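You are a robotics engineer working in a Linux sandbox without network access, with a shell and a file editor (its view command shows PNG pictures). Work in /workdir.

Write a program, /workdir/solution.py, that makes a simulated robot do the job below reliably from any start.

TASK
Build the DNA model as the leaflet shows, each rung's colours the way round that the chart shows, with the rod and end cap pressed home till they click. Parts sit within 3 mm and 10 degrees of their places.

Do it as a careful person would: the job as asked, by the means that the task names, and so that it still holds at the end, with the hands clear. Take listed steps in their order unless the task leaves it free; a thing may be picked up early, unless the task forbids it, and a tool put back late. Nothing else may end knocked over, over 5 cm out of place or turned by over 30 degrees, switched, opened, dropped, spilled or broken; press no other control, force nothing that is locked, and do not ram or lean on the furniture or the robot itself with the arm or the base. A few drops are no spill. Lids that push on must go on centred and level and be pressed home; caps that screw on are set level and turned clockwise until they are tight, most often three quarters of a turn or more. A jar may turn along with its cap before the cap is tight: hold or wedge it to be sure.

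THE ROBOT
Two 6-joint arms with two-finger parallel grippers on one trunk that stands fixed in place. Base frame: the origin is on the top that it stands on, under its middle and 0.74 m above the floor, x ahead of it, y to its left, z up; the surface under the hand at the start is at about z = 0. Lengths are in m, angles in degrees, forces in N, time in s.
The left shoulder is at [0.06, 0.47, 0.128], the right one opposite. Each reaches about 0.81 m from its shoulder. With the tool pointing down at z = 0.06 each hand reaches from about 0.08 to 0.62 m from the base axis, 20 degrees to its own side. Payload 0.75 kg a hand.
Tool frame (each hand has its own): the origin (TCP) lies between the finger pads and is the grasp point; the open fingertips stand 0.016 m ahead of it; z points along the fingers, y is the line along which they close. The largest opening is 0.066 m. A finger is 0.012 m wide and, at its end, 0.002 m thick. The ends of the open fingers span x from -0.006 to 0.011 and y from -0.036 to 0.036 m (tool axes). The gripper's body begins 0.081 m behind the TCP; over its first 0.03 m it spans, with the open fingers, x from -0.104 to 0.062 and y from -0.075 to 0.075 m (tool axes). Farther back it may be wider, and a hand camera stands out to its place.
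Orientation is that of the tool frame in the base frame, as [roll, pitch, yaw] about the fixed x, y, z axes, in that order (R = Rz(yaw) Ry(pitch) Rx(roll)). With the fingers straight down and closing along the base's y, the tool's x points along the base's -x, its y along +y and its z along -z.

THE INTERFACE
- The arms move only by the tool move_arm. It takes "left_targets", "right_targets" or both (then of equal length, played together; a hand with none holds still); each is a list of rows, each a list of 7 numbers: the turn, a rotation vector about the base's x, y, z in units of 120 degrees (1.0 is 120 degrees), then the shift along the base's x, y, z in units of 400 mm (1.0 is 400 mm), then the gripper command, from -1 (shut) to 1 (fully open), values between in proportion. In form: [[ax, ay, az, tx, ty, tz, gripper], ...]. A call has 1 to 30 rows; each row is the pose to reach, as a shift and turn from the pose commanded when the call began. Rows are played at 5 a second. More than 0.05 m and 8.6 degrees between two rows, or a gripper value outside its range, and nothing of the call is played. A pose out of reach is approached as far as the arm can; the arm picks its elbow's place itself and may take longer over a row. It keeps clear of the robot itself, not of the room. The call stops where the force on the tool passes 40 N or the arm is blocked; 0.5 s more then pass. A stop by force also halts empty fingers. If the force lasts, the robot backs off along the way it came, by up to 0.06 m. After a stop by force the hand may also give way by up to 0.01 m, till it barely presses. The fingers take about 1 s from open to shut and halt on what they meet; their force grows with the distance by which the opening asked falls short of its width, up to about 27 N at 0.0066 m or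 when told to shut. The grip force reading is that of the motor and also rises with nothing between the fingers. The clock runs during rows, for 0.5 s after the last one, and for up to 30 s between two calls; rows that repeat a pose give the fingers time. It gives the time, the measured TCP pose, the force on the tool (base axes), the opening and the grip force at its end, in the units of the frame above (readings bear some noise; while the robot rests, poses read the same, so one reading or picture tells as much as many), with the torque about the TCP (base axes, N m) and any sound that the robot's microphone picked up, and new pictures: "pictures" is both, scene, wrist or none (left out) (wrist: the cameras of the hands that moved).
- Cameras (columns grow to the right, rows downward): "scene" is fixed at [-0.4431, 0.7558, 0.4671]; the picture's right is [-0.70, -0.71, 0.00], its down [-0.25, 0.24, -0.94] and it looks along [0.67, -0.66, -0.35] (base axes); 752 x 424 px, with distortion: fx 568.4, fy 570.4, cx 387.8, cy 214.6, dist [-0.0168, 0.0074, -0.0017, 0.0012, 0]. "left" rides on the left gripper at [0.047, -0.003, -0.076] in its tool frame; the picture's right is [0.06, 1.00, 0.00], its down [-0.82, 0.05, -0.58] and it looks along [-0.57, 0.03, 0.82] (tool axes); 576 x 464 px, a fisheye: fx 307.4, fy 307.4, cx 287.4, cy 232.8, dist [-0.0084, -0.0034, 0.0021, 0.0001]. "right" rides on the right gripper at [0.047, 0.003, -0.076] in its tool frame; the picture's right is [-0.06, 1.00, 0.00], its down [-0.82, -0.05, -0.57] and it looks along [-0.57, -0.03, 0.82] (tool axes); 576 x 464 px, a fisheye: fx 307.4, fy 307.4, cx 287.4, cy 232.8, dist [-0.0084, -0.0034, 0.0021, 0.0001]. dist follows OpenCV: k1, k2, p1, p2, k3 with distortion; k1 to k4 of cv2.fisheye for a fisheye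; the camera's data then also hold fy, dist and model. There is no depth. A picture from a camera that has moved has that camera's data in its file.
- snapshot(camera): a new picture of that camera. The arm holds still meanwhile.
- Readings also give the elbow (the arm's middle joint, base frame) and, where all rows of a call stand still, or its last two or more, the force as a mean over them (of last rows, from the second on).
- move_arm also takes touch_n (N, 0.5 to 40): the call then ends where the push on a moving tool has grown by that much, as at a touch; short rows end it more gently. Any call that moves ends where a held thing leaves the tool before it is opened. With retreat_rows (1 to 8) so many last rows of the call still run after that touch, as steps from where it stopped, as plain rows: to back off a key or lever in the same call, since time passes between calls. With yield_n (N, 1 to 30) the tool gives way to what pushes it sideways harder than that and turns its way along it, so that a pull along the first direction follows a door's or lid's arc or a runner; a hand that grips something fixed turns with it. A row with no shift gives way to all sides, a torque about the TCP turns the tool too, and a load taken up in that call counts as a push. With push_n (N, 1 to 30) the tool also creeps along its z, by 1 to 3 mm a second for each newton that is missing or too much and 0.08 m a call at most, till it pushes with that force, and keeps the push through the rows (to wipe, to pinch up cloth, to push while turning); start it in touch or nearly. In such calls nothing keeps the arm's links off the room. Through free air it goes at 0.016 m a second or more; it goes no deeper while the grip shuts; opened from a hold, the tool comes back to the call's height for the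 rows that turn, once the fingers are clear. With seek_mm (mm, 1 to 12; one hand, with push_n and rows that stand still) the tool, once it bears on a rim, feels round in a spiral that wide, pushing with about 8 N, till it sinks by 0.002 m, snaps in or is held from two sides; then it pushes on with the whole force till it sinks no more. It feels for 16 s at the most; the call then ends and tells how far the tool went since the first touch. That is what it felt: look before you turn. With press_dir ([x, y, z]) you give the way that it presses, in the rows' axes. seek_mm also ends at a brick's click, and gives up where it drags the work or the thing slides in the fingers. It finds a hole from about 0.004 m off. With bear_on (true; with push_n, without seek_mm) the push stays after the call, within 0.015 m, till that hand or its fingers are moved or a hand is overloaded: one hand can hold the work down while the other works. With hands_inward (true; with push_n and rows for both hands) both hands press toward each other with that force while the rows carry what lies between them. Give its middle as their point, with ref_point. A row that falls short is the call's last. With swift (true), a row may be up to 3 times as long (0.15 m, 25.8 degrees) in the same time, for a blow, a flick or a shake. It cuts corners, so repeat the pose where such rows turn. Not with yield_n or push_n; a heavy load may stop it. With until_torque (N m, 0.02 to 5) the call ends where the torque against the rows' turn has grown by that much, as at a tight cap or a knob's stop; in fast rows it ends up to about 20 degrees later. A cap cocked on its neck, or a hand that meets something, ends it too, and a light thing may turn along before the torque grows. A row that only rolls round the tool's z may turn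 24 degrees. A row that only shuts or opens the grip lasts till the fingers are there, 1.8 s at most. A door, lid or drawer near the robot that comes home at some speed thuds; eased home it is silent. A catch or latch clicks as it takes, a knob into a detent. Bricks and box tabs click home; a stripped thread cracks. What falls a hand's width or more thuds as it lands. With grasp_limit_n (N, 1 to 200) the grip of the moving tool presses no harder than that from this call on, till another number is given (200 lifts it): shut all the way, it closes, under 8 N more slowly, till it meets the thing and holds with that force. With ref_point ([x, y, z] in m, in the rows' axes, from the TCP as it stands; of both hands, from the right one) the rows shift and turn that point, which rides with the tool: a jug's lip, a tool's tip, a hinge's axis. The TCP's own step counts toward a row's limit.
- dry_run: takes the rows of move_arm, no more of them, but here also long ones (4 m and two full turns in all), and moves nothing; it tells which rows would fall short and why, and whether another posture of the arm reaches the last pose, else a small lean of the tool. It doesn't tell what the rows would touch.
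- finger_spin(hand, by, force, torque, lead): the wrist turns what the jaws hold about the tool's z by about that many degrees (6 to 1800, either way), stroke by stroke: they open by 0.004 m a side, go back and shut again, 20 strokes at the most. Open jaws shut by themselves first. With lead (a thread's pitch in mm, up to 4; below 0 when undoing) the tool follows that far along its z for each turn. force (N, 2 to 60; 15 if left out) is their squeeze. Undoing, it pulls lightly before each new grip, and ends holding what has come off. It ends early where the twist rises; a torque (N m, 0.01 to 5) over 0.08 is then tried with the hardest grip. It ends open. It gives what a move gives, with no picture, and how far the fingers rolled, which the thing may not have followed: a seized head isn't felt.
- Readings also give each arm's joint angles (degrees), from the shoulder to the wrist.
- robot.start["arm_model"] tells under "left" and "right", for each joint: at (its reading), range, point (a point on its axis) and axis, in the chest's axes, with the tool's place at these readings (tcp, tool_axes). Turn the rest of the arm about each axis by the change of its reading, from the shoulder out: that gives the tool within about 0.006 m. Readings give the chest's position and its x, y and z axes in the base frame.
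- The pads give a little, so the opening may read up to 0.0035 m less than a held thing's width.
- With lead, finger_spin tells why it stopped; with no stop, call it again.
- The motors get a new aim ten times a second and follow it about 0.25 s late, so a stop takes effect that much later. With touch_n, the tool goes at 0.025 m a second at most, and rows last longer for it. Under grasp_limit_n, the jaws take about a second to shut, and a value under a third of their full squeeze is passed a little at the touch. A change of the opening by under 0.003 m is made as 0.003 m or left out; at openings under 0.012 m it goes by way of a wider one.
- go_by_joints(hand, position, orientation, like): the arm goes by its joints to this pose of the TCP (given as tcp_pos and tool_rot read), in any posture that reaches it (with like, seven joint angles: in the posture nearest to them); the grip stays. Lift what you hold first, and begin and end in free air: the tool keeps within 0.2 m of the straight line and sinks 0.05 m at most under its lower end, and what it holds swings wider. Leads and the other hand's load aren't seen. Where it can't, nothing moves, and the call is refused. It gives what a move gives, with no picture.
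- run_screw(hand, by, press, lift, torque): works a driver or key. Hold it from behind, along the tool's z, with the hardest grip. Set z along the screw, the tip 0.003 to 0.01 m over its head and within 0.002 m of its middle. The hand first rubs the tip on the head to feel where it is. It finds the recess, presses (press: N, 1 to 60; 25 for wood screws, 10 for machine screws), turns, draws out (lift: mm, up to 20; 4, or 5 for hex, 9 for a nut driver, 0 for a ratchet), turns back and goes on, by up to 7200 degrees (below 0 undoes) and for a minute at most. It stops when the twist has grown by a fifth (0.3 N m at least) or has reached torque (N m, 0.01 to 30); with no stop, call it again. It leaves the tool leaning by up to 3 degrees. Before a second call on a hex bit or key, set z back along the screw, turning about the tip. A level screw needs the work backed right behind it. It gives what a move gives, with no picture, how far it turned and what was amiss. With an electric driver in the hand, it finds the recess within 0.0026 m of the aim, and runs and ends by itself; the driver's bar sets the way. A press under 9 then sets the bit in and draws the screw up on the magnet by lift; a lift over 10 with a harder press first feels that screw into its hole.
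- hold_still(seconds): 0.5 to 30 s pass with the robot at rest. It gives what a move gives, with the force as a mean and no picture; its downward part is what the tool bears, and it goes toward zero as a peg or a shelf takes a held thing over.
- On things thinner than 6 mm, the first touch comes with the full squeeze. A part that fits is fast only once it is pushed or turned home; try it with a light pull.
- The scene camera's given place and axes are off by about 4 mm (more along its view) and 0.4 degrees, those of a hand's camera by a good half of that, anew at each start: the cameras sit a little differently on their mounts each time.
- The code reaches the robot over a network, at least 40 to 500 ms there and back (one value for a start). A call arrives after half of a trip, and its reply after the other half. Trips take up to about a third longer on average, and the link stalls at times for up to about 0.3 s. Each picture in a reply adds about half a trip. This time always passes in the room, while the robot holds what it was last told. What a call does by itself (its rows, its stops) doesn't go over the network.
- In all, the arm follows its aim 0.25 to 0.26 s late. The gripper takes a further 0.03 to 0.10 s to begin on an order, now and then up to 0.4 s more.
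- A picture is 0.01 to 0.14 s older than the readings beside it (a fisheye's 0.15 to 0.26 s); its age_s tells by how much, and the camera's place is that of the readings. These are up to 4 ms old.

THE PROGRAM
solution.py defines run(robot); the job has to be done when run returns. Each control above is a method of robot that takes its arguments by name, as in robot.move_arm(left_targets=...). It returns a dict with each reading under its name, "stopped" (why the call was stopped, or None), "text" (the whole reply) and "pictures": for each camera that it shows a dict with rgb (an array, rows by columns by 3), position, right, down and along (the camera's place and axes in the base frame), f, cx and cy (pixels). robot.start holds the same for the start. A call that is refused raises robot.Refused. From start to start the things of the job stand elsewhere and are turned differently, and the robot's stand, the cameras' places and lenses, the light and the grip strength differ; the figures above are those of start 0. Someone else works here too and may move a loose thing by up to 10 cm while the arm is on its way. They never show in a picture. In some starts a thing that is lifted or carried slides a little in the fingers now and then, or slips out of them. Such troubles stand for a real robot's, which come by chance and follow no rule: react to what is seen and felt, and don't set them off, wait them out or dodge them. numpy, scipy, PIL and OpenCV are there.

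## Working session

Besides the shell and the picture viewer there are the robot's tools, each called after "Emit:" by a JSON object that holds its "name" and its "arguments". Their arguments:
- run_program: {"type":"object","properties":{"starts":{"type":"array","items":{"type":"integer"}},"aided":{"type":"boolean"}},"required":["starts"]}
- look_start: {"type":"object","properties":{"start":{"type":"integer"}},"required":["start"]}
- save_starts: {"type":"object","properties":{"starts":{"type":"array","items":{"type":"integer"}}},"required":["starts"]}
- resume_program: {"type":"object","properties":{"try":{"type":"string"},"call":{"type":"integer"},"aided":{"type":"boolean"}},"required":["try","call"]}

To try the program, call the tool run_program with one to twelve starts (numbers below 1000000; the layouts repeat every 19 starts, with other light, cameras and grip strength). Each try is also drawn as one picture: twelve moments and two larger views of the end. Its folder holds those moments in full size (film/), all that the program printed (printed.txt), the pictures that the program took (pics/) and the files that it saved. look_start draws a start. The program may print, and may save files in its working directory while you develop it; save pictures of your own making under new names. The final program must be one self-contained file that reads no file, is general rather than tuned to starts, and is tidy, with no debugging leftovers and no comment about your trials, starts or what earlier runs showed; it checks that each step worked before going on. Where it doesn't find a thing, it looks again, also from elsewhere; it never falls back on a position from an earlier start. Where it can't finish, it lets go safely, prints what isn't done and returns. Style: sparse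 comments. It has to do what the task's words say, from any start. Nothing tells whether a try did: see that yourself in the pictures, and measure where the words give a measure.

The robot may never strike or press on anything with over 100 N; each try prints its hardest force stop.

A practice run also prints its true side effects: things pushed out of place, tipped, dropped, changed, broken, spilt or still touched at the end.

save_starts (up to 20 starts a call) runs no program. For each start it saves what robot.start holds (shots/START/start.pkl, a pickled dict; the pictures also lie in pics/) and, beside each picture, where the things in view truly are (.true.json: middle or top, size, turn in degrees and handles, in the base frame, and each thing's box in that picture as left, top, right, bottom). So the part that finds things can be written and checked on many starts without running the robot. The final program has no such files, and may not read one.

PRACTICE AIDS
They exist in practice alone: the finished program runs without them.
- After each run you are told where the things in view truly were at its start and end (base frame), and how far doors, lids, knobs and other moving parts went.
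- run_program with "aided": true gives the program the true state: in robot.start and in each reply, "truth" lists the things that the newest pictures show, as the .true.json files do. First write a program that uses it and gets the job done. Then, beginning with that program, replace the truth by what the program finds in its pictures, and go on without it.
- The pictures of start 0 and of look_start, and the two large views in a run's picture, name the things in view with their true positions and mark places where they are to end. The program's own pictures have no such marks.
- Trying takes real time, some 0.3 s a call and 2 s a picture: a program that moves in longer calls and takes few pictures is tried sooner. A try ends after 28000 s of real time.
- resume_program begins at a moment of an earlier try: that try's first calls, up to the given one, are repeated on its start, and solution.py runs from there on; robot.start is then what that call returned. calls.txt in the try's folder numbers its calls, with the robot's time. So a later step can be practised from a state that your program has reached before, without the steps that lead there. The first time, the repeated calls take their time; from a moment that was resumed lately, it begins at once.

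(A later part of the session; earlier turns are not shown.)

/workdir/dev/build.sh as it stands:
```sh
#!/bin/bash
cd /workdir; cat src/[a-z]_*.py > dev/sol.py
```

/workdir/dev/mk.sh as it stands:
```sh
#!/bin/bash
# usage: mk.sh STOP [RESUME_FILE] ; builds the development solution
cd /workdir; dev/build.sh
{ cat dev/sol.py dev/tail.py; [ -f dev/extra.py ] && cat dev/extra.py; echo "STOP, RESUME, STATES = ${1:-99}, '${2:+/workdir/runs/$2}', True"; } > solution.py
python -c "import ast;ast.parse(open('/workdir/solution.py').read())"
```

Emit:
{"name": "run_program", "arguments": {"starts": [100,101,102,103,104,105,106,107,108,109], "aided": false}}

```text
start 100: the program ran to its end; ended at 941 s after 555 calls; force stops 0; side effects: none; picture: runs/046_start100/film.png
truly, at the start (base frame, m): model foot middle [0.139, 0.046, 0.017], turned -90.0 degrees; black spacer middle [0.251, 0.345, 0.01], turned -87.0 degrees; red and green rung middle [0.232, -0.214, 0.012], turned -14.0 degrees; red and green rung middle [0.406, 0.276, 0.012], turned -126.0 degrees; yellow and blue rung middle [0.251, 0.273, 0.012], turned 3.0 degrees; yellow and blue rung middle [0.404, 0.172, 0.012], turned 174.0 degrees; yellow and blue rung middle [0.376, -0.272, 0.012], turned -3.0 degrees; red and green rung middle [0.251, 0.187, 0.012], turned -25.0 degrees; yellow and blue rung middle [0.383, -0.119, 0.012], turned -13.0 degrees; red and green rung middle [0.408, 0.403, 0.012], turned 179.0 degrees; red and green rung middle [0.364, 0.031, 0.012], turned -111.0 degrees; yellow and blue rung middle [0.162, -0.103, 0.012], turned 149.0 degrees; yellow and blue rung middle [0.389, -0.195, 0.012], turned -1.0 degrees; red and green rung middle [0.201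, -0.377, 0.012], turned -103.0 degrees; name plate middle [0.336, -0.356, 0.043], turned -6.0 degrees; centre rod middle [0.408, -0.363, 0.13], turned -96.0 degrees
truly, at the end (base frame, m): model foot middle [0.139, 0.046, 0.017], turned -90.0 degrees; black spacer middle [0.139, 0.046, 0.04], turned -127.0 degrees; red and green rung middle [0.139, 0.046, 0.073], turned 126.0 degrees; red and green rung middle [0.139, 0.046, 0.185], turned 16.0 degrees; yellow and blue rung middle [0.139, 0.046, 0.105], turned -162.0 degrees; yellow and blue rung middle [0.139, 0.046, 0.217], turned -90.0 degrees; yellow and blue rung middle [0.139, 0.046, 0.201], turned 54.0 degrees; red and green rung middle [0.139, 0.046, 0.057], turned -90.0 degrees; yellow and blue rung middle [0.139, 0.047, 0.089], turned -18.0 degrees; red and green rung middle [0.139, 0.046, 0.233], turned -53.0 degrees; red and green rung middle [0.139, 0.046, 0.169], turned -19.0 degrees; yellow and blue rung middle [0.139, 0.046, 0.121], turned -126.0 degrees; yellow and blue rung middle [0.139, 0.046, 0.153], turned 126.0 degrees; red and green rung middle [0.139, 0.046, 0.137], turned 90.0 degrees; name plate middle [0.093, 0.046, 0.028], turned -90.0 degrees; end cap middle [0.139, 0.046, 0.254], turned -117.0 degrees

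start 101: the program ran to its end; ended at 1063 s after 596 calls; force stops 0; side effects: none; picture: runs/046_start101/film.png
truly, at the start (base frame, m): model foot middle [0.244, -0.025, 0.017], turned -81.0 degrees; black spacer middle [0.406, 0.411, 0.01], turned -71.0 degrees; red and green rung middle [0.269, -0.253, 0.012], turned -178.0 degrees; red and green rung middle [0.222, 0.24, 0.012], turned 30.0 degrees; yellow and blue rung middle [0.138, 0.347, 0.012], turned 170.0 degrees; yellow and blue rung middle [0.42, -0.033, 0.012], turned -144.0 degrees; yellow and blue rung middle [0.265, -0.546, 0.012], turned 178.0 degrees; red and green rung middle [0.219, 0.138, 0.012], turned 7.0 degrees; yellow and blue rung middle [0.402, -0.146, 0.012], turned 158.0 degrees; red and green rung middle [0.422, 0.091, 0.012], turned 169.0 degrees; red and green rung middle [0.381, 0.255, 0.012], turned -114.0 degrees; yellow and blue rung middle [0.237, -0.163, 0.012], turned 167.0 degrees; yellow and blue rung middle [0.435, -0.276, 0.012], turned -32.0 degrees; red and green rung middle [0.171, -0.352, 0.012], turned 132.0 degrees; name plate middle [0.355, -0.381, 0.043], turned 1.0 degrees; centre rod middle [0.428, -0.38, 0.13], turned -89.0 degrees
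truly, at the end (base frame, m): model foot middle [0.244, -0.025, 0.017], turned -81.0 degrees; black spacer middle [0.244, -0.025, 0.04], turned 64.0 degrees; red and green rung middle [0.244, -0.025, 0.185], turned 30.0 degrees; red and green rung middle [0.244, -0.025, 0.137], turned 100.0 degrees; yellow and blue rung middle [0.243, -0.025, 0.217], turned -79.0 degrees; yellow and blue rung middle [0.244, -0.025, 0.121], turned -116.0 degrees; yellow and blue rung middle [0.244, -0.025, 0.089], turned -6.0 degrees; red and green rung middle [0.244, -0.025, 0.073], turned 138.0 degrees; yellow and blue rung middle [0.244, -0.025, 0.153], turned 136.0 degrees; red and green rung middle [0.244, -0.025, 0.169], turned -7.0 degrees; red and green rung middle [0.244, -0.025, 0.057], turned -79.0 degrees; yellow and blue rung middle [0.244, -0.025, 0.105], turned -151.0 degrees; yellow and blue rung middle [0.244, -0.025, 0.201], turned 65.0 degrees; red and green rung middle [0.243, -0.025, 0.233], turned -44.0 degrees; name plate middle [0.197, -0.033, 0.028], turned 99.0 degrees; end cap middle [0.244, -0.025, 0.254], turned -43.0 degrees

start 102: the program ran to its end; ended at 928 s after 575 calls; force stops 0; side effects: none; picture: runs/046_start102/film.png
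truly, at the start (base frame, m): model foot middle [0.249, -0.059, 0.017], turned -87.0 degrees; black spacer middle [0.169, 0.081, 0.01], turned 42.0 degrees; red and green rung middle [0.213, -0.412, 0.012], turned 80.0 degrees; red and green rung middle [0.421, 0.259, 0.012], turned -4.0 degrees; yellow and blue rung middle [0.153, 0.17, 0.012], turned 6.0 degrees; yellow and blue rung middle [0.457, 0.088, 0.012], turned 135.0 degrees; yellow and blue rung middle [0.348, -0.357, 0.012], turned 0.0 degrees; red and green rung middle [0.312, 0.079, 0.012], turned 7.0 degrees; yellow and blue rung middle [0.423, -0.196, 0.012], turned -177.0 degrees; red and green rung middle [0.305, 0.466, 0.012], turned 9.0 degrees; red and green rung middle [0.185, 0.287, 0.012], turned -175.0 degrees; yellow and blue rung middle [0.288, -0.232, 0.012], turned -122.0 degrees; yellow and blue rung middle [0.429, -0.059, 0.012], turned 48.0 degrees; red and green rung middle [0.441, -0.288, 0.012], turned -1.0 degrees; name plate middle [0.369, -0.441, 0.043], turned 0.0 degrees; centre rod middle [0.442, -0.44, 0.13], turned -90.0 degrees
truly, at the end (base frame, m): model foot middle [0.249, -0.059, 0.017], turned -87.0 degrees; black spacer middle [0.25, -0.06, 0.04], turned 56.0 degrees; red and green rung middle [0.249, -0.059, 0.233], turned -51.0 degrees; red and green rung middle [0.249, -0.059, 0.169], turned -16.0 degrees; yellow and blue rung middle [0.249, -0.059, 0.217], turned -87.0 degrees; yellow and blue rung middle [0.249, -0.06, 0.201], turned 57.0 degrees; yellow and blue rung middle [0.25, -0.059, 0.089], turned -15.0 degrees; red and green rung middle [0.249, -0.06, 0.185], turned 20.0 degrees; yellow and blue rung middle [0.25, -0.06, 0.153], turned 129.0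 degrees; red and green rung middle [0.249, -0.06, 0.073], turned 129.0 degrees; red and green rung middle [0.249, -0.06, 0.057], turned -87.0 degrees; yellow and blue rung middle [0.249, -0.059, 0.121], turned -124.0 degrees; yellow and blue rung middle [0.249, -0.059, 0.105], turned -159.0 degrees; red and green rung middle [0.25, -0.059, 0.137], turned 93.0 degrees; name plate middle [0.204, -0.061, 0.028], turned 92.0 degrees; end cap middle [0.249, -0.059, 0.254], turned -122.0 degrees

start 103: the program ran to its end; ended at 1254 s after 725 calls; force stops 0; side effects: none; picture: runs/046_start103/film.png
truly, at the start (base frame, m): model foot middle [0.333, -0.13, 0.017], turned -92.0 degrees; black spacer middle [0.338, 0.345, 0.01], turned 111.0 degrees; red and green rung middle [0.108, -0.185, 0.012], turned 97.0 degrees; red and green rung middle [0.428, 0.333, 0.012], turned -75.0 degrees; yellow and blue rung middle [0.22, 0.196, 0.012], turned 0.0 degrees; yellow and blue rung middle [0.406, 0.058, 0.012], turned -150.0 degrees; yellow and blue rung middle [0.404, -0.499, 0.012], turned 127.0 degrees; red and green rung middle [0.269, 0.098, 0.012], turned -9.0 degrees; yellow and blue rung middle [0.474, -0.135, 0.012], turned -107.0 degrees; red and green rung middle [0.117, 0.285, 0.012], turned 17.0 degrees; red and green rung middle [0.358, 0.205, 0.012], turned 20.0 degrees; yellow and blue rung middle [0.178, -0.051, 0.012], turned -90.0 degrees; yellow and blue rung middle [0.454, -0.254, 0.012], turned -2.0 degrees; red and green rung middle [0.245, -0.343, 0.012], turned -108.0 degrees; name plate middle [0.389, -0.387, 0.043], turned 1.0 degrees; centre rod middle [0.462, -0.386, 0.13], turned -89.0 degrees
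truly, at the end (base frame, m): model foot middle [0.333, -0.13, 0.017], turned -92.0 degrees; black spacer middle [0.332, -0.13, 0.04], turned 51.0 degrees; red and green rung middle [0.332, -0.13, 0.057], turned -93.0 degrees; red and green rung middle [0.332, -0.13, 0.233], turned -57.0 degrees; yellow and blue rung middle [0.333, -0.13, 0.217], turned -92.0 degrees; yellow and blue rung middle [0.332, -0.13, 0.089], turned -20.0 degrees; yellow and blue rung middle [0.333, -0.13, 0.105], turned -164.0 degrees; red and green rung middle [0.333, -0.13, 0.137], turned 87.0 degrees; yellow and blue rung middle [0.332, -0.131, 0.153], turned 124.0 degrees; red and green rung middle [0.333, -0.13, 0.185], turned 16.0 degrees; red and green rung middle [0.333, -0.13, 0.169], turned -20.0 degrees; yellow and blue rung middle [0.333, -0.13, 0.121], turned -129.0 degrees; yellow and blue rung middle [0.333, -0.13, 0.201], turned 52.0 degrees; red and green rung middle [0.332, -0.13, 0.073], turned 124.0 degrees; name plate middle [0.287, -0.128, 0.028], turned 88.0 degrees; centre rod middle [0.333, -0.13, 0.134], turned -48.0 degrees

start 104: the program ran to its end; ended at 995 s after 558 calls; force stops 0; side effects: none; picture: runs/046_start104/film.png
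truly, at the start (base frame, m): model foot middle [0.281, -0.059, 0.017], turned -178.0 degrees; black spacer middle [0.13, 0.304, 0.01], turned 64.0 degrees; red and green rung middle [0.313, -0.246, 0.012], turned 0.0 degrees; red and green rung middle [0.349, 0.297, 0.012], turned 72.0 degrees; yellow and blue rung middle [0.195, 0.19, 0.012], turned 6.0 degrees; yellow and blue rung middle [0.426, 0.106, 0.012], turned 20.0 degrees; yellow and blue rung middle [0.452, -0.423, 0.012], turned -13.0 degrees; red and green rung middle [0.198, 0.09, 0.012], turned 17.0 degrees; yellow and blue rung middle [0.447, -0.204, 0.012], turned -180.0 degrees; red and green rung middle [0.32, 0.436, 0.012], turned -148.0 degrees; red and green rung middle [0.393, 0.191, 0.012], turned 0.0 degrees; yellow and blue rung middle [0.274, -0.177, 0.012], turned 177.0 degrees; yellow and blue rung middle [0.446, -0.126, 0.012], turned 7.0 degrees; red and green rung middle [0.169, -0.29, 0.012], turned -22.0 degrees; name plate middle [0.258, -0.413, 0.043], turned 2.0 degrees; centre rod middle [0.331, -0.411, 0.13], turned -88.0 degrees
truly, at the end (base frame, m): model foot middle [0.282, -0.059, 0.017], turned -178.0 degrees; black spacer middle [0.282, -0.059, 0.04], turned 146.0 degrees; red and green rung middle [0.282, -0.06, 0.057], turned -178.0 degrees; red and green rung middle [0.282, -0.06, 0.137], turned 3.0 degrees; yellow and blue rung middle [0.281, -0.059, 0.089], turned -106.0 degrees; yellow and blue rung middle [0.282, -0.06, 0.201], turned -34.0 degrees; yellow and blue rung middle [0.281, -0.06, 0.153], turned 39.0 degrees; red and green rung middle [0.282, -0.06, 0.233], turned -142.0 degrees; yellow and blue rung middle [0.282, -0.06, 0.121], turned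 146.0 degrees; red and green rung middle [0.282, -0.06, 0.185], turned -69.0 degrees; red and green rung middle [0.282, -0.06, 0.169], turned -105.0 degrees; yellow and blue rung middle [0.282, -0.059, 0.105], turned 110.0 degrees; yellow and blue rung middle [0.282, -0.06, 0.217], turned -178.0 degrees; red and green rung middle [0.282, -0.06, 0.073], turned 38.0 degrees; name plate middle [0.28, -0.013, 0.028], turned 2.0 degrees; end cap middle [0.282, -0.059, 0.254], turned -166.0 degrees

start 105: the program ran to its end; ended at 1002 s after 562 calls; force stops 0; side effects: none; picture: runs/046_start105/film.png
truly, at the start (base frame, m): model foot middle [0.185, -0.089, 0.017], turned -15.0 degrees; black spacer middle [0.256, 0.046, 0.01], turned 90.0 degrees; red and green rung middle [0.214, -0.238, 0.012], turned 163.0 degrees; red and green rung middle [0.399, 0.39, 0.012], turned -63.0 degrees; yellow and blue rung middle [0.14, 0.28, 0.012], turned 176.0 degrees; yellow and blue rung middle [0.391, 0.115, 0.012], turned -168.0 degrees; yellow and blue rung middle [0.432, -0.321, 0.012], turned 0.0 degrees; red and green rung middle [0.136, 0.116, 0.012], turned 0.0 degrees; yellow and blue rung middle [0.39, -0.143, 0.012], turned 3.0 degrees; red and green rung middle [0.37, 0.287, 0.012], turned -2.0 degrees; red and green rung middle [0.344, 0.217, 0.012], turned -3.0 degrees; yellow and blue rung middle [0.357, -0.008, 0.012], turned 110.0 degrees; yellow and blue rung middle [0.351, -0.225, 0.012], turned -2.0 degrees; red and green rung middle [0.283, -0.323, 0.012], turned 6.0 degrees; name plate middle [0.35, -0.414, 0.043], turned -13.0 degrees; centre rod middle [0.421, -0.431, 0.13], turned -103.0 degrees
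truly, at the end (base frame, m): model foot middle [0.185, -0.089, 0.017], turned -15.0 degrees; black spacer middle [0.185, -0.089, 0.04], turned 129.0 degrees; red and green rung middle [0.185, -0.089, 0.057], turned -15.0 degrees; red and green rung middle [0.186, -0.089, 0.233], turned 21.0 degrees; yellow and blue rung middle [0.185, -0.089, 0.105], turned -87.0 degrees; yellow and blue rung middle [0.186, -0.089, 0.201], turned 128.0 degrees; yellow and blue rung middle [0.186, -0.089, 0.217], turned -15.0 degrees; red and green rung middle [0.186, -0.089, 0.073], turned -159.0 degrees; yellow and blue rung middle [0.185, -0.089, 0.153], turned -159.0 degrees; red and green rung middle [0.185, -0.089, 0.185], turned 93.0 degrees; red and green rung middle [0.185, -0.089, 0.169], turned 57.0 degrees; yellow and blue rung middle [0.185, -0.089, 0.121], turned -51.0 degrees; yellow and blue rung middle [0.185, -0.089, 0.089], turned 56.0 degrees; red and green rung middle [0.185, -0.089, 0.137], turned 165.0 degrees; name plate middle [0.173, -0.134, 0.028], turned -15.0 degrees; end cap middle [0.185, -0.089, 0.254], turned 102.0 degrees

start 106: the program ran to its end; ended at 1407 s after 812 calls; force stops 0; side effects: none; picture: runs/046_start106/film.png
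truly, at the start (base frame, m): model foot middle [0.44, -0.051, 0.017], turned -84.0 degrees; black spacer middle [0.255, 0.352, 0.01], turned -116.0 degrees; red and green rung middle [0.244, -0.268, 0.012], turned -163.0 degrees; red and green rung middle [0.143, 0.295, 0.012], turned 118.0 degrees; yellow and blue rung middle [0.222, -0.04, 0.012], turned 27.0 degrees; yellow and blue rung middle [0.448, 0.11, 0.012], turned -8.0 degrees; yellow and blue rung middle [0.431, -0.32, 0.012], turned 4.0 degrees; red and green rung middle [0.227, 0.086, 0.012], turned -105.0 degrees; yellow and blue rung middle [0.416, -0.182, 0.012], turned 179.0 degrees; red and green rung middle [0.434, 0.432, 0.012], turned -65.0 degrees; red and green rung middle [0.302, 0.237, 0.012], turned -22.0 degrees; yellow and blue rung middle [0.278, -0.174, 0.012], turned 13.0 degrees; yellow and blue rung middle [0.429, -0.247, 0.012], turned -1.0 degrees; red and green rung middle [0.274, -0.422, 0.012], turned -77.0 degrees; name plate middle [0.386, -0.43, 0.043], turned 15.0 degrees; centre rod middle [0.456, -0.411, 0.13], turned -75.0 degrees
truly, at the end (base frame, m): model foot middle [0.441, -0.08, 0.017], turned -122.0 degrees; black spacer middle [0.441, -0.079, 0.04], turned -159.0 degrees; red and green rung middle [0.441, -0.079, 0.073], turned 90.0 degrees; red and green rung middle [0.442, -0.079, 0.185], turned -17.0 degrees; yellow and blue rung middle [0.441, -0.079, 0.089], turned -55.0 degrees; yellow and blue rung middle [0.441, -0.079, 0.121], turned -164.0 degrees; yellow and blue rung middle [0.441, -0.08, 0.217], turned -125.0 degrees; red and green rung middle [0.441, -0.079, 0.057], turned -125.0 degrees; yellow and blue rung middle [0.441, -0.079,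 0.105], turned 161.0 degrees; red and green rung middle [0.441, -0.08, 0.233], turned -88.0 degrees; red and green rung middle [0.441, -0.079, 0.169], turned -53.0 degrees; yellow and blue rung middle [0.441, -0.079, 0.153], turned 91.0 degrees; yellow and blue rung middle [0.442, -0.08, 0.201], turned 19.0 degrees; red and green rung middle [0.441, -0.079, 0.137], turned 53.0 degrees; name plate middle [0.403, -0.056, 0.028], turned 58.0 degrees; end cap middle [0.441, -0.08, 0.254], turned 45.0 degrees

start 107: the program ran to its end; ended at 894 s after 536 calls; force stops 0; side effects: none; picture: runs/046_start107/film.png
truly, at the start (base frame, m): model foot middle [0.228, -0.04, 0.017], turned 0.0 degrees; black spacer middle [0.248, 0.165, 0.01], turned -174.0 degrees; red and green rung middle [0.252, -0.252, 0.012], turned 176.0 degrees; red and green rung middle [0.468, 0.357, 0.012], turned -125.0 degrees; yellow and blue rung middle [0.158, 0.109, 0.012], turned 75.0 degrees; yellow and blue rung middle [0.318, 0.087, 0.012], turned -164.0 degrees; yellow and blue rung middle [0.387, -0.085, 0.012], turned -170.0 degrees; red and green rung middle [0.222, 0.366, 0.012], turned -161.0 degrees; yellow and blue rung middle [0.358, -0.168, 0.012], turned 169.0 degrees; red and green rung middle [0.229, 0.273, 0.012], turned 4.0 degrees; red and green rung middle [0.443, 0.225, 0.012], turned 9.0 degrees; yellow and blue rung middle [0.203, -0.156, 0.012], turned -3.0 degrees; yellow and blue rung middle [0.436, -0.306, 0.012], turned -38.0 degrees; red and green rung middle [0.126, -0.301, 0.012], turned -124.0 degrees; name plate middle [0.405, -0.419, 0.043], turned 1.0 degrees; centre rod middle [0.478, -0.418, 0.13], turned -89.0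 degrees
truly, at the end (base frame, m): model foot middle [0.228, -0.04, 0.017], turned 0.0 degrees; black spacer middle [0.228, -0.04, 0.04], turned 144.0 degrees; red and green rung middle [0.228, -0.04, 0.057], turned 0.0 degrees; red and green rung middle [0.228, -0.04, 0.137], turned 180.0 degrees; yellow and blue rung middle [0.228, -0.04, 0.089], turned 72.0 degrees; yellow and blue rung middle [0.228, -0.04, 0.105], turned -72.0 degrees; yellow and blue rung middle [0.228, -0.04, 0.217], turned 0.0 degrees; red and green rung middle [0.228, -0.04, 0.233], turned 36.0 degrees; yellow and blue rung middle [0.228, -0.04, 0.153], turned -143.0 degrees; red and green rung middle [0.228, -0.041, 0.073], turned -144.0 degrees; red and green rung middle [0.228, -0.04, 0.185], turned 108.0 degrees; yellow and blue rung middle [0.228, -0.04, 0.121], turned -36.0 degrees; yellow and blue rung middle [0.228, -0.04, 0.201], turned 144.0 degrees; red and green rung middle [0.228, -0.04, 0.169], turned 72.0 degrees; name plate middle [0.229, -0.086, 0.028], turned 0.0 degrees; end cap middle [0.228, -0.04, 0.254], turned 36.0 degrees

start 108: the program ran to its end; ended at 985 s after 555 calls; force stops 0; side effects: none; picture: runs/046_start108/film.png
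truly, at the start (base frame, m): model foot middle [0.248, -0.016, 0.017], turned 107.0 degrees; black spacer middle [0.311, 0.298, 0.01], turned 0.0 degrees; red and green rung middle [0.278, -0.243, 0.012], turned -179.0 degrees; red and green rung middle [0.403, 0.318, 0.012], turned 158.0 degrees; yellow and blue rung middle [0.172, 0.217, 0.012], turned -14.0 degrees; yellow and blue rung middle [0.445, -0.041, 0.012], turned 9.0 degrees; yellow and blue rung middle [0.437, -0.317, 0.012], turned 1.0 degrees; red and green rung middle [0.351, 0.155, 0.012], turned 106.0 degrees; yellow and blue rung middle [0.432, -0.139, 0.012], turned -176.0 degrees; red and green rung middle [0.197, 0.352, 0.012], turned -72.0 degrees; red and green rung middle [0.459, 0.122, 0.012], turned -126.0 degrees; yellow and blue rung middle [0.258, -0.161, 0.012], turned 159.0 degrees; yellow and blue rung middle [0.42, -0.234, 0.012], turned 22.0 degrees; red and green rung middle [0.199, -0.389, 0.012], turned 93.0 degrees; name plate middle [0.397, -0.406, 0.043], turned -4.0 degrees; centre rod middle [0.47, -0.411, 0.13], turned -94.0 degrees
truly, at the end (base frame, m): model foot middle [0.249, -0.016, 0.017], turned 107.0 degrees; black spacer middle [0.249, -0.016, 0.04], turned -109.0 degrees; red and green rung middle [0.249, -0.016, 0.073], turned -36.0 degrees; red and green rung middle [0.249, -0.016, 0.233], turned 143.0 degrees; yellow and blue rung middle [0.249, -0.016, 0.105], turned 36.0 degrees; yellow and blue rung middle [0.249, -0.016, 0.201], turned -108.0 degrees; yellow and blue rung middle [0.249, -0.016, 0.217], turned 108.0 degrees; red and green rung middle [0.249, -0.016, 0.057], turned 108.0 degrees; yellow and blue rung middle [0.249, -0.016,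 0.153], turned -36.0 degrees; red and green rung middle [0.249, -0.016, 0.169], turned -180.0 degrees; red and green rung middle [0.249, -0.016, 0.137], turned -72.0 degrees; yellow and blue rung middle [0.249, -0.016, 0.089], turned 180.0 degrees; yellow and blue rung middle [0.249, -0.016, 0.121], turned 72.0 degrees; red and green rung middle [0.249, -0.016, 0.185], turned -144.0 degrees; name plate middle [0.293, -0.002, 0.028], turned 108.0 degrees; end cap middle [0.249, -0.016, 0.254], turned 15.0 degrees

start 109: the program ran to its end; ended at 1184 s after 638 calls; force stops 0; side effects: none; picture: runs/046_start109/film.png
truly, at the start (base frame, m): model foot middle [0.234, 0.02, 0.017], turned -90.0 degrees; black spacer middle [0.259, 0.504, 0.01], turned -61.0 degrees; red and green rung middle [0.244, -0.258, 0.012], turned 106.0 degrees; red and green rung middle [0.374, 0.315, 0.012], turned 1.0 degrees; yellow and blue rung middle [0.142, 0.249, 0.012], turned -23.0 degrees; yellow and blue rung middle [0.366, 0.168, 0.012], turned -174.0 degrees; yellow and blue rung middle [0.363, -0.295, 0.012], turned 1.0 degrees; red and green rung middle [0.199, 0.154, 0.012], turned -171.0 degrees; yellow and blue rung middle [0.366, -0.069, 0.012], turned -65.0 degrees; red and green rung middle [0.224, 0.374, 0.012], turned 85.0 degrees; red and green rung middle [0.3, 0.244, 0.012], turned 6.0 degrees; yellow and blue rung middle [0.199, -0.119, 0.012], turned -22.0 degrees; yellow and blue rung middle [0.382, -0.193, 0.012], turned -19.0 degrees; red and green rung middle [0.098, -0.307, 0.012], turned -70.0 degrees; name plate middle [0.304, -0.395, 0.043], turned 1.0 degrees; centre rod middle [0.377, -0.393, 0.13], turned -89.0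 degrees
truly, at the end (base frame, m): model foot middle [0.234, 0.02, 0.017], turned -90.0 degrees; black spacer middle [0.234, 0.02, 0.04], turned 55.0 degrees; red and green rung middle [0.234, 0.02, 0.233], turned -54.0 degrees; red and green rung middle [0.234, 0.02, 0.185], turned 18.0 degrees; yellow and blue rung middle [0.234, 0.02, 0.121], turned -127.0 degrees; yellow and blue rung middle [0.234, 0.02, 0.105], turned -162.0 degrees; yellow and blue rung middle [0.234, 0.02, 0.217], turned -90.0 degrees; red and green rung middle [0.234, 0.02, 0.057], turned -89.0 degrees; yellow and blue rung middle [0.234, 0.02, 0.201], turned 54.0 degrees; red and green rung middle [0.234, 0.02, 0.169], turned -18.0 degrees; red and green rung middle [0.234, 0.02, 0.137], turned 90.0 degrees; yellow and blue rung middle [0.234, 0.02, 0.089], turned -17.0 degrees; yellow and blue rung middle [0.234, 0.02, 0.153], turned 126.0 degrees; red and green rung middle [0.234, 0.02, 0.073], turned 127.0 degrees; name plate middle [0.188, 0.021, 0.028], turned -90.0 degrees; end cap middle [0.234, 0.02, 0.254], turned 163.0 degrees
```

```bash
cd /workdir; ls runs/046_start106 runs/046_start106/film | head -40; for s in 100 101 102 103 104 105 106 107 108 109; do echo "$s holds: $(grep -c hold_still runs/046_start$s/calls.txt) printed: $(wc -c < runs/046_start$s/printed.txt)"; done; head -5 runs/046_start106/calls.txt; cat runs/046_start106/printed.txt; grep -n "hold_still" runs/046_start10*/calls.txt
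```

```text
runs/046_start106:
calls.txt
film
film.png
pics
printed.txt
solution.py

runs/046_start106/film:
00_0s.png
01_36s.png
02_85s.png
03_141s.png
04_223s.png
05_313s.png
06_493s.png
07_676s.png
08_841s.png
09_987s.png
10_1224s.png
11_1407s.png
100 holds: 0 printed: 0
101 holds: 0 printed: 0
102 holds: 1 printed: 0
103 holds: 1 printed: 0
104 holds: 0 printed: 0
105 holds: 0 printed: 0
106 holds: 9 printed: 0
107 holds: 0 printed: 0
108 holds: 0 printed: 0
109 holds: 2 printed: 0
1 1.6 s move_arm
2 3.3 s move_arm
3 5.6 s move_arm
4 7.5 s move_arm
5 9.1 s move_arm
runs/046_start102/calls.txt:469:469 751.0 s hold_still
runs/046_start103/calls.txt:344:344 596.4 s hold_still
runs/046_start106/calls.txt:297:297 527.2 s hold_still
runs/046_start106/calls.txt:474:474 843.7 s hold_still
runs/046_start106/calls.txt:475:475 845.4 s hold_still
runs/046_start106/calls.txt:476:476 847.1 s hold_still
runs/046_start106/calls.txt:477:477 848.9 s hold_still
runs/046_start106/calls.txt:478:478 850.5 s hold_still
runs/046_start106/calls.txt:479:479 852.3 s hold_still
runs/046_start106/calls.txt:480:480 854.0 s hold_still
runs/046_start106/calls.txt:641:641 1113.4 s hold_still
runs/046_start109/calls.txt:194:194 368.8 s hold_still
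runs/046_start109/calls.txt:427:427 798.5 s hold_still
```

View /workdir/runs/046_start106/film.png

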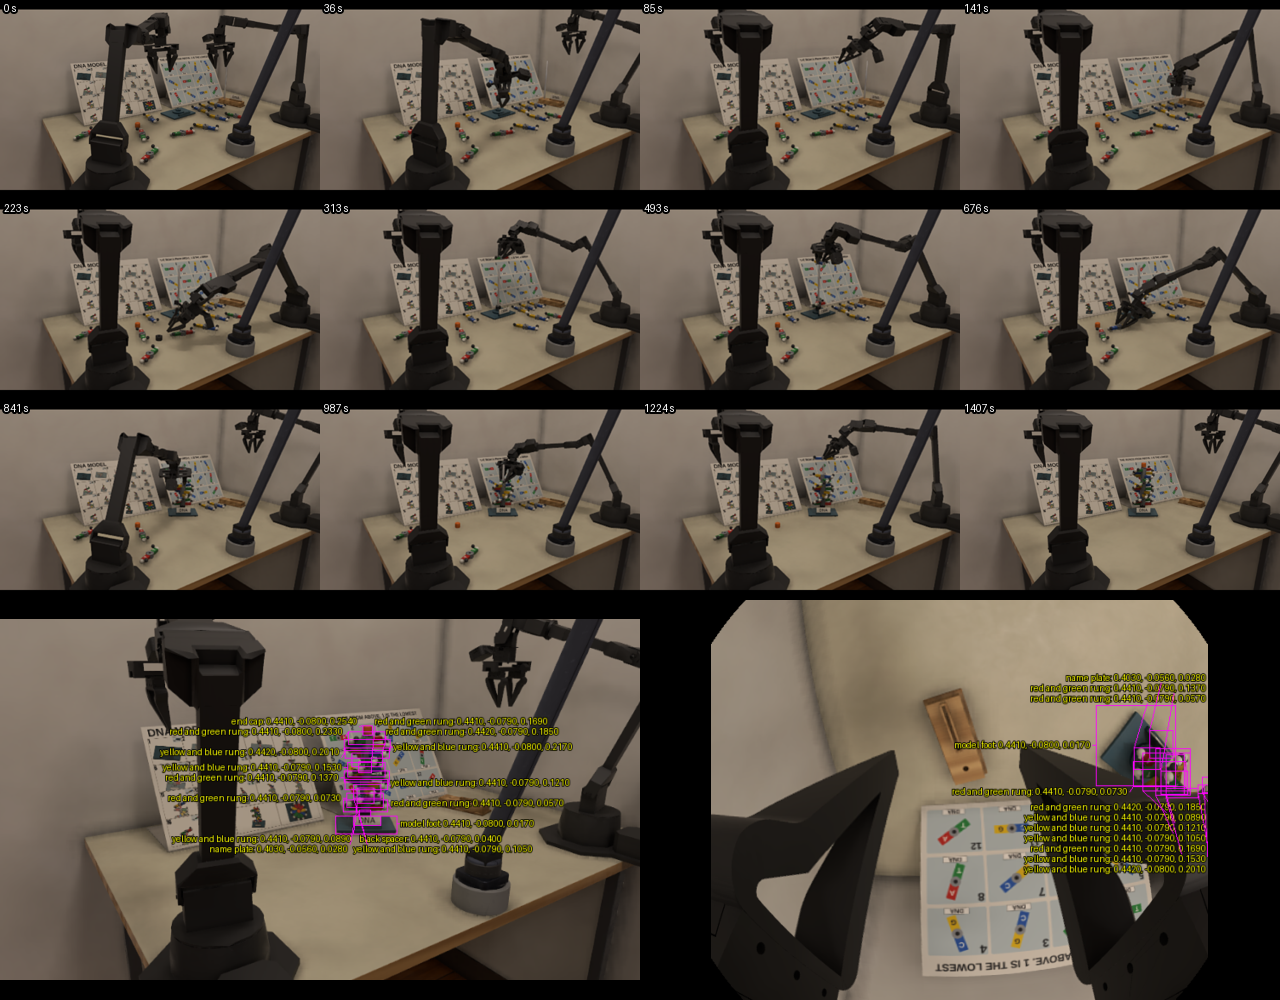

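View /workdir/runs/046_start103/film.png

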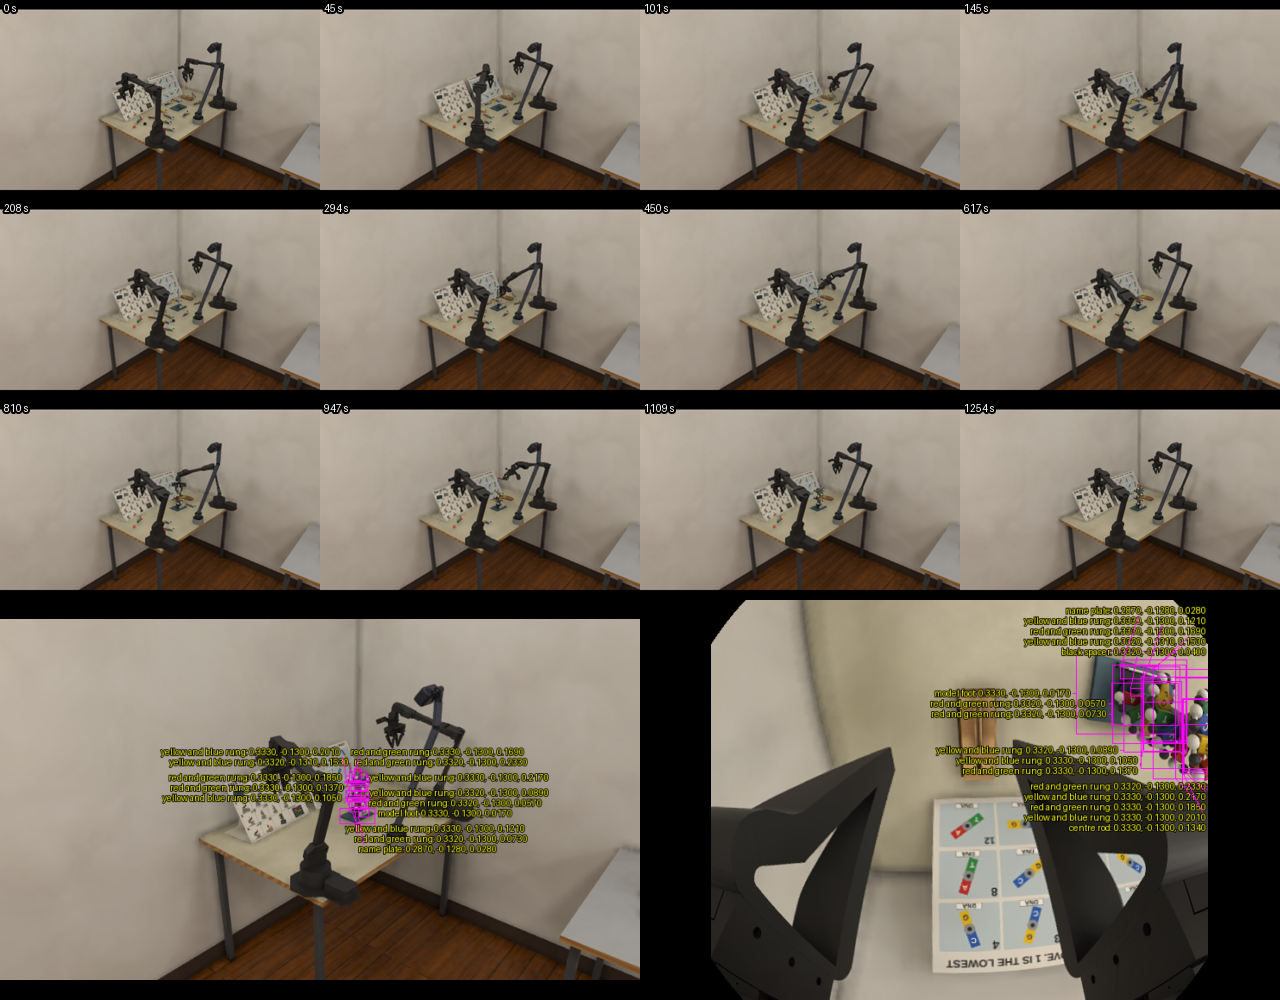

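```bash
cd /workdir; sed -n '280,312p;455,505p' runs/046_start106/calls.txt | tr '\n' ';'; echo; ls runs/046_start106/pics | grep png | tr '\n' ' '; echo; ls runs/046_start103/pics | grep png | tail -5; tail -25 runs/046_start103/calls.txt | tr '\n' ';'
```

```text
280 503.1 s move_arm;281 505.0 s move_arm;282 506.1 s move_arm;283 507.6 s move_arm;284 509.5 s move_arm;285 509.7 s snapshot;286 512.4 s move_arm;287 513.9 s move_arm;288 514.1 s snapshot;289 515.8 s move_arm;290 516.9 s move_arm;291 518.0 s move_arm;292 519.2 s move_arm;293 520.9 s move_arm;294 522.5 s move_arm;295 524.2 s move_arm;296 525.5 s move_arm;297 527.2 s hold_still;298 533.2 s move_arm;299 534.8 s move_arm;300 535.0 s snapshot;301 537.7 s move_arm;302 537.9 s snapshot;303 541.1 s move_arm;304 541.3 s snapshot;305 544.4 s move_arm;306 544.6 s snapshot;307 547.1 s move_arm;308 547.3 s snapshot;309 549.6 s move_arm;310 549.8 s snapshot;311 551.5 s move_arm;312 553.1 s move_arm;455 807.5 s move_arm;456 808.6 s move_arm;457 808.8 s snapshot;458 811.2 s move_arm;459 812.3 s move_arm;460 813.4 s move_arm;461 814.5 s move_arm;462 815.6 s move_arm;463 817.5 s move_arm;464 820.2 s move_arm;465 822.9 s move_arm;466 824.5 s move_arm;467 825.6 s move_arm;468 827.6 s move_arm;469 829.5 s move_arm;470 829.6 s snapshot;471 837.0 s move_arm;472 841.0 s move_arm;473 842.1 s move_arm;474 843.7 s hold_still;475 845.4 s hold_still;476 847.1 s hold_still;477 848.9 s hold_still;478 850.5 s hold_still;479 852.3 s hold_still;480 854.0 s hold_still;481 856.7 s move_arm;482 862.4 s move_arm;483 862.6 s snapshot;484 865.3 s move_arm;485 865.5 s snapshot;486 867.4 s move_arm;487 867.5 s snapshot;488 870.3 s move_arm;489 870.5 s snapshot;490 873.6 s move_arm;491 873.7 s snapshot;492 876.4 s move_arm;493 876.6 s snapshot;494 878.3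 s move_arm;495 879.7 s move_arm;496 879.9 s snapshot;497 882.4 s move_arm;498 882.6 s snapshot;499 884.5 s move_arm;500 884.7 s snapshot;501 886.5 s move_arm;502 886.7 s snapshot;503 889.4 s move_arm;504 889.6 s snapshot;505 893.1 s move_arm;
000_left.png 000_right.png 000_scene.png 007_left.png 010_left.png 012_left.png 014_left.png 017_left.png 020_left.png 023_left.png 025_left.png 029_left.png 032_left.png 037_right.png 040_right.png 042_right.png 044_right.png 047_right.png 050_right.png 053_right.png 055_right.png 059_right.png 061_right.png 068_right.png 079_right.png 091_right.png 094_right.png 103_right.png 122_right.png 128_left.png 130_left.png 151_right.png 159_right.png 176_right.png 181_left.png 200_right.png 209_right.png 218_right.png 234_right.png 237_right.png 256_left.png 265_left.png 280_left.png 285_right.png 293_right.png 303_right.png 312_right.png 327_right.png 330_right.png 343_left.png 345_left.png 347_left.png 349_left.png 352_left.png 354_left.png 357_right.png 359_right.png 361_right.png 363_right.png 365_right.png 367_right.png 369_right.png 372_right.png 375_right.png 378_right.png 380_right.png 389_right.png 404_right.png 409_left.png 427_right.png 437_right.png 450_right.png 455_right.png 464_right.png 478_right.png 482_right.png 499_left.png 508_left.png 521_left.png 535_left.png 537_left.png 539_left.png 541_left.png 543_left.png 545_left.png 548_right.png 550_right.png 552_right.png 555_right.png 557_right.png 559_right.png 562_left.png 565_left.png 584_right.png 593_right.png 602_right.png 611_right.png 625_right.png 628_left.png 646_right.png 656_right.png 669_right.png 672_right.png 680_right.png 693_right.png 697_right.png 701_left.png 703_left.png 705_left.png 707_left.png 709_left.png 712_right.png 714_right.png 716_right.png 718_right.png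 720_right.png 722_right.png 725_right.png 728_right.png 730_right.png 732_right.png 735_right.png 750_right.png 758_right.png 771_right.png 774_left.png 792_right.png 802_right.png 814_right.png 817_left.png 834_right.png 849_right.png 858_right.png 872_right.png 
735_right.png
738_left.png
756_right.png
765_right.png
781_right.png
701 1218.1 s move_arm;702 1219.1 s move_arm;703 1220.1 s move_arm;704 1221.2 s move_arm;705 1222.8 s move_arm;706 1224.0 s move_arm;707 1227.2 s move_arm;708 1228.4 s move_arm;709 1228.5 s snapshot;710 1230.4 s move_arm;711 1231.4 s move_arm;712 1232.4 s move_arm;713 1233.5 s move_arm;714 1234.5 s move_arm;715 1236.3 s move_arm;716 1237.8 s move_arm;717 1238.8 s move_arm;718 1239.8 s move_arm;719 1240.8 s move_arm;720 1241.9 s move_arm;721 1242.9 s move_arm;722 1244.5 s move_arm;723 1246.3 s move_arm;724 1246.5 s snapshot;725 1254.4 s move_arm;
```

```bash
cd /workdir; cat > dev/q.py <<'EOF'
import cv2,numpy as np
def sheet(fs,out,cols=4,s=.62):
    ims=[]
    for f in fs:
        im=cv2.resize(cv2.imread(f),(int(576*s),int(464*s))); cv2.putText(im,f.split('/')[-3][-3:]+' '+f.split('/')[-1],(4,14),0,.45,(0,255,255),1); ims.append(im)
    while len(ims)%cols: ims.append(ims[0]*0)
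    cv2.imwrite(out,np.vstack([np.hstack(ims[i:i+cols]) for i in range(0,len(ims),cols)]))
R='/workdir/runs/046_start106/pics/'
sheet([R+n+'.png' for n in '330_right 380_right 478_right 482_right 499_left 508_left 521_left 535_left 537_left 562_left 565_left'.split()]+['/workdir/runs/046_start103/pics/781_right.png'],'/workdir/pics/q106.png')
EOF
python dev/q.py; dev/mk.sh 99
```

```text
(no output)
```

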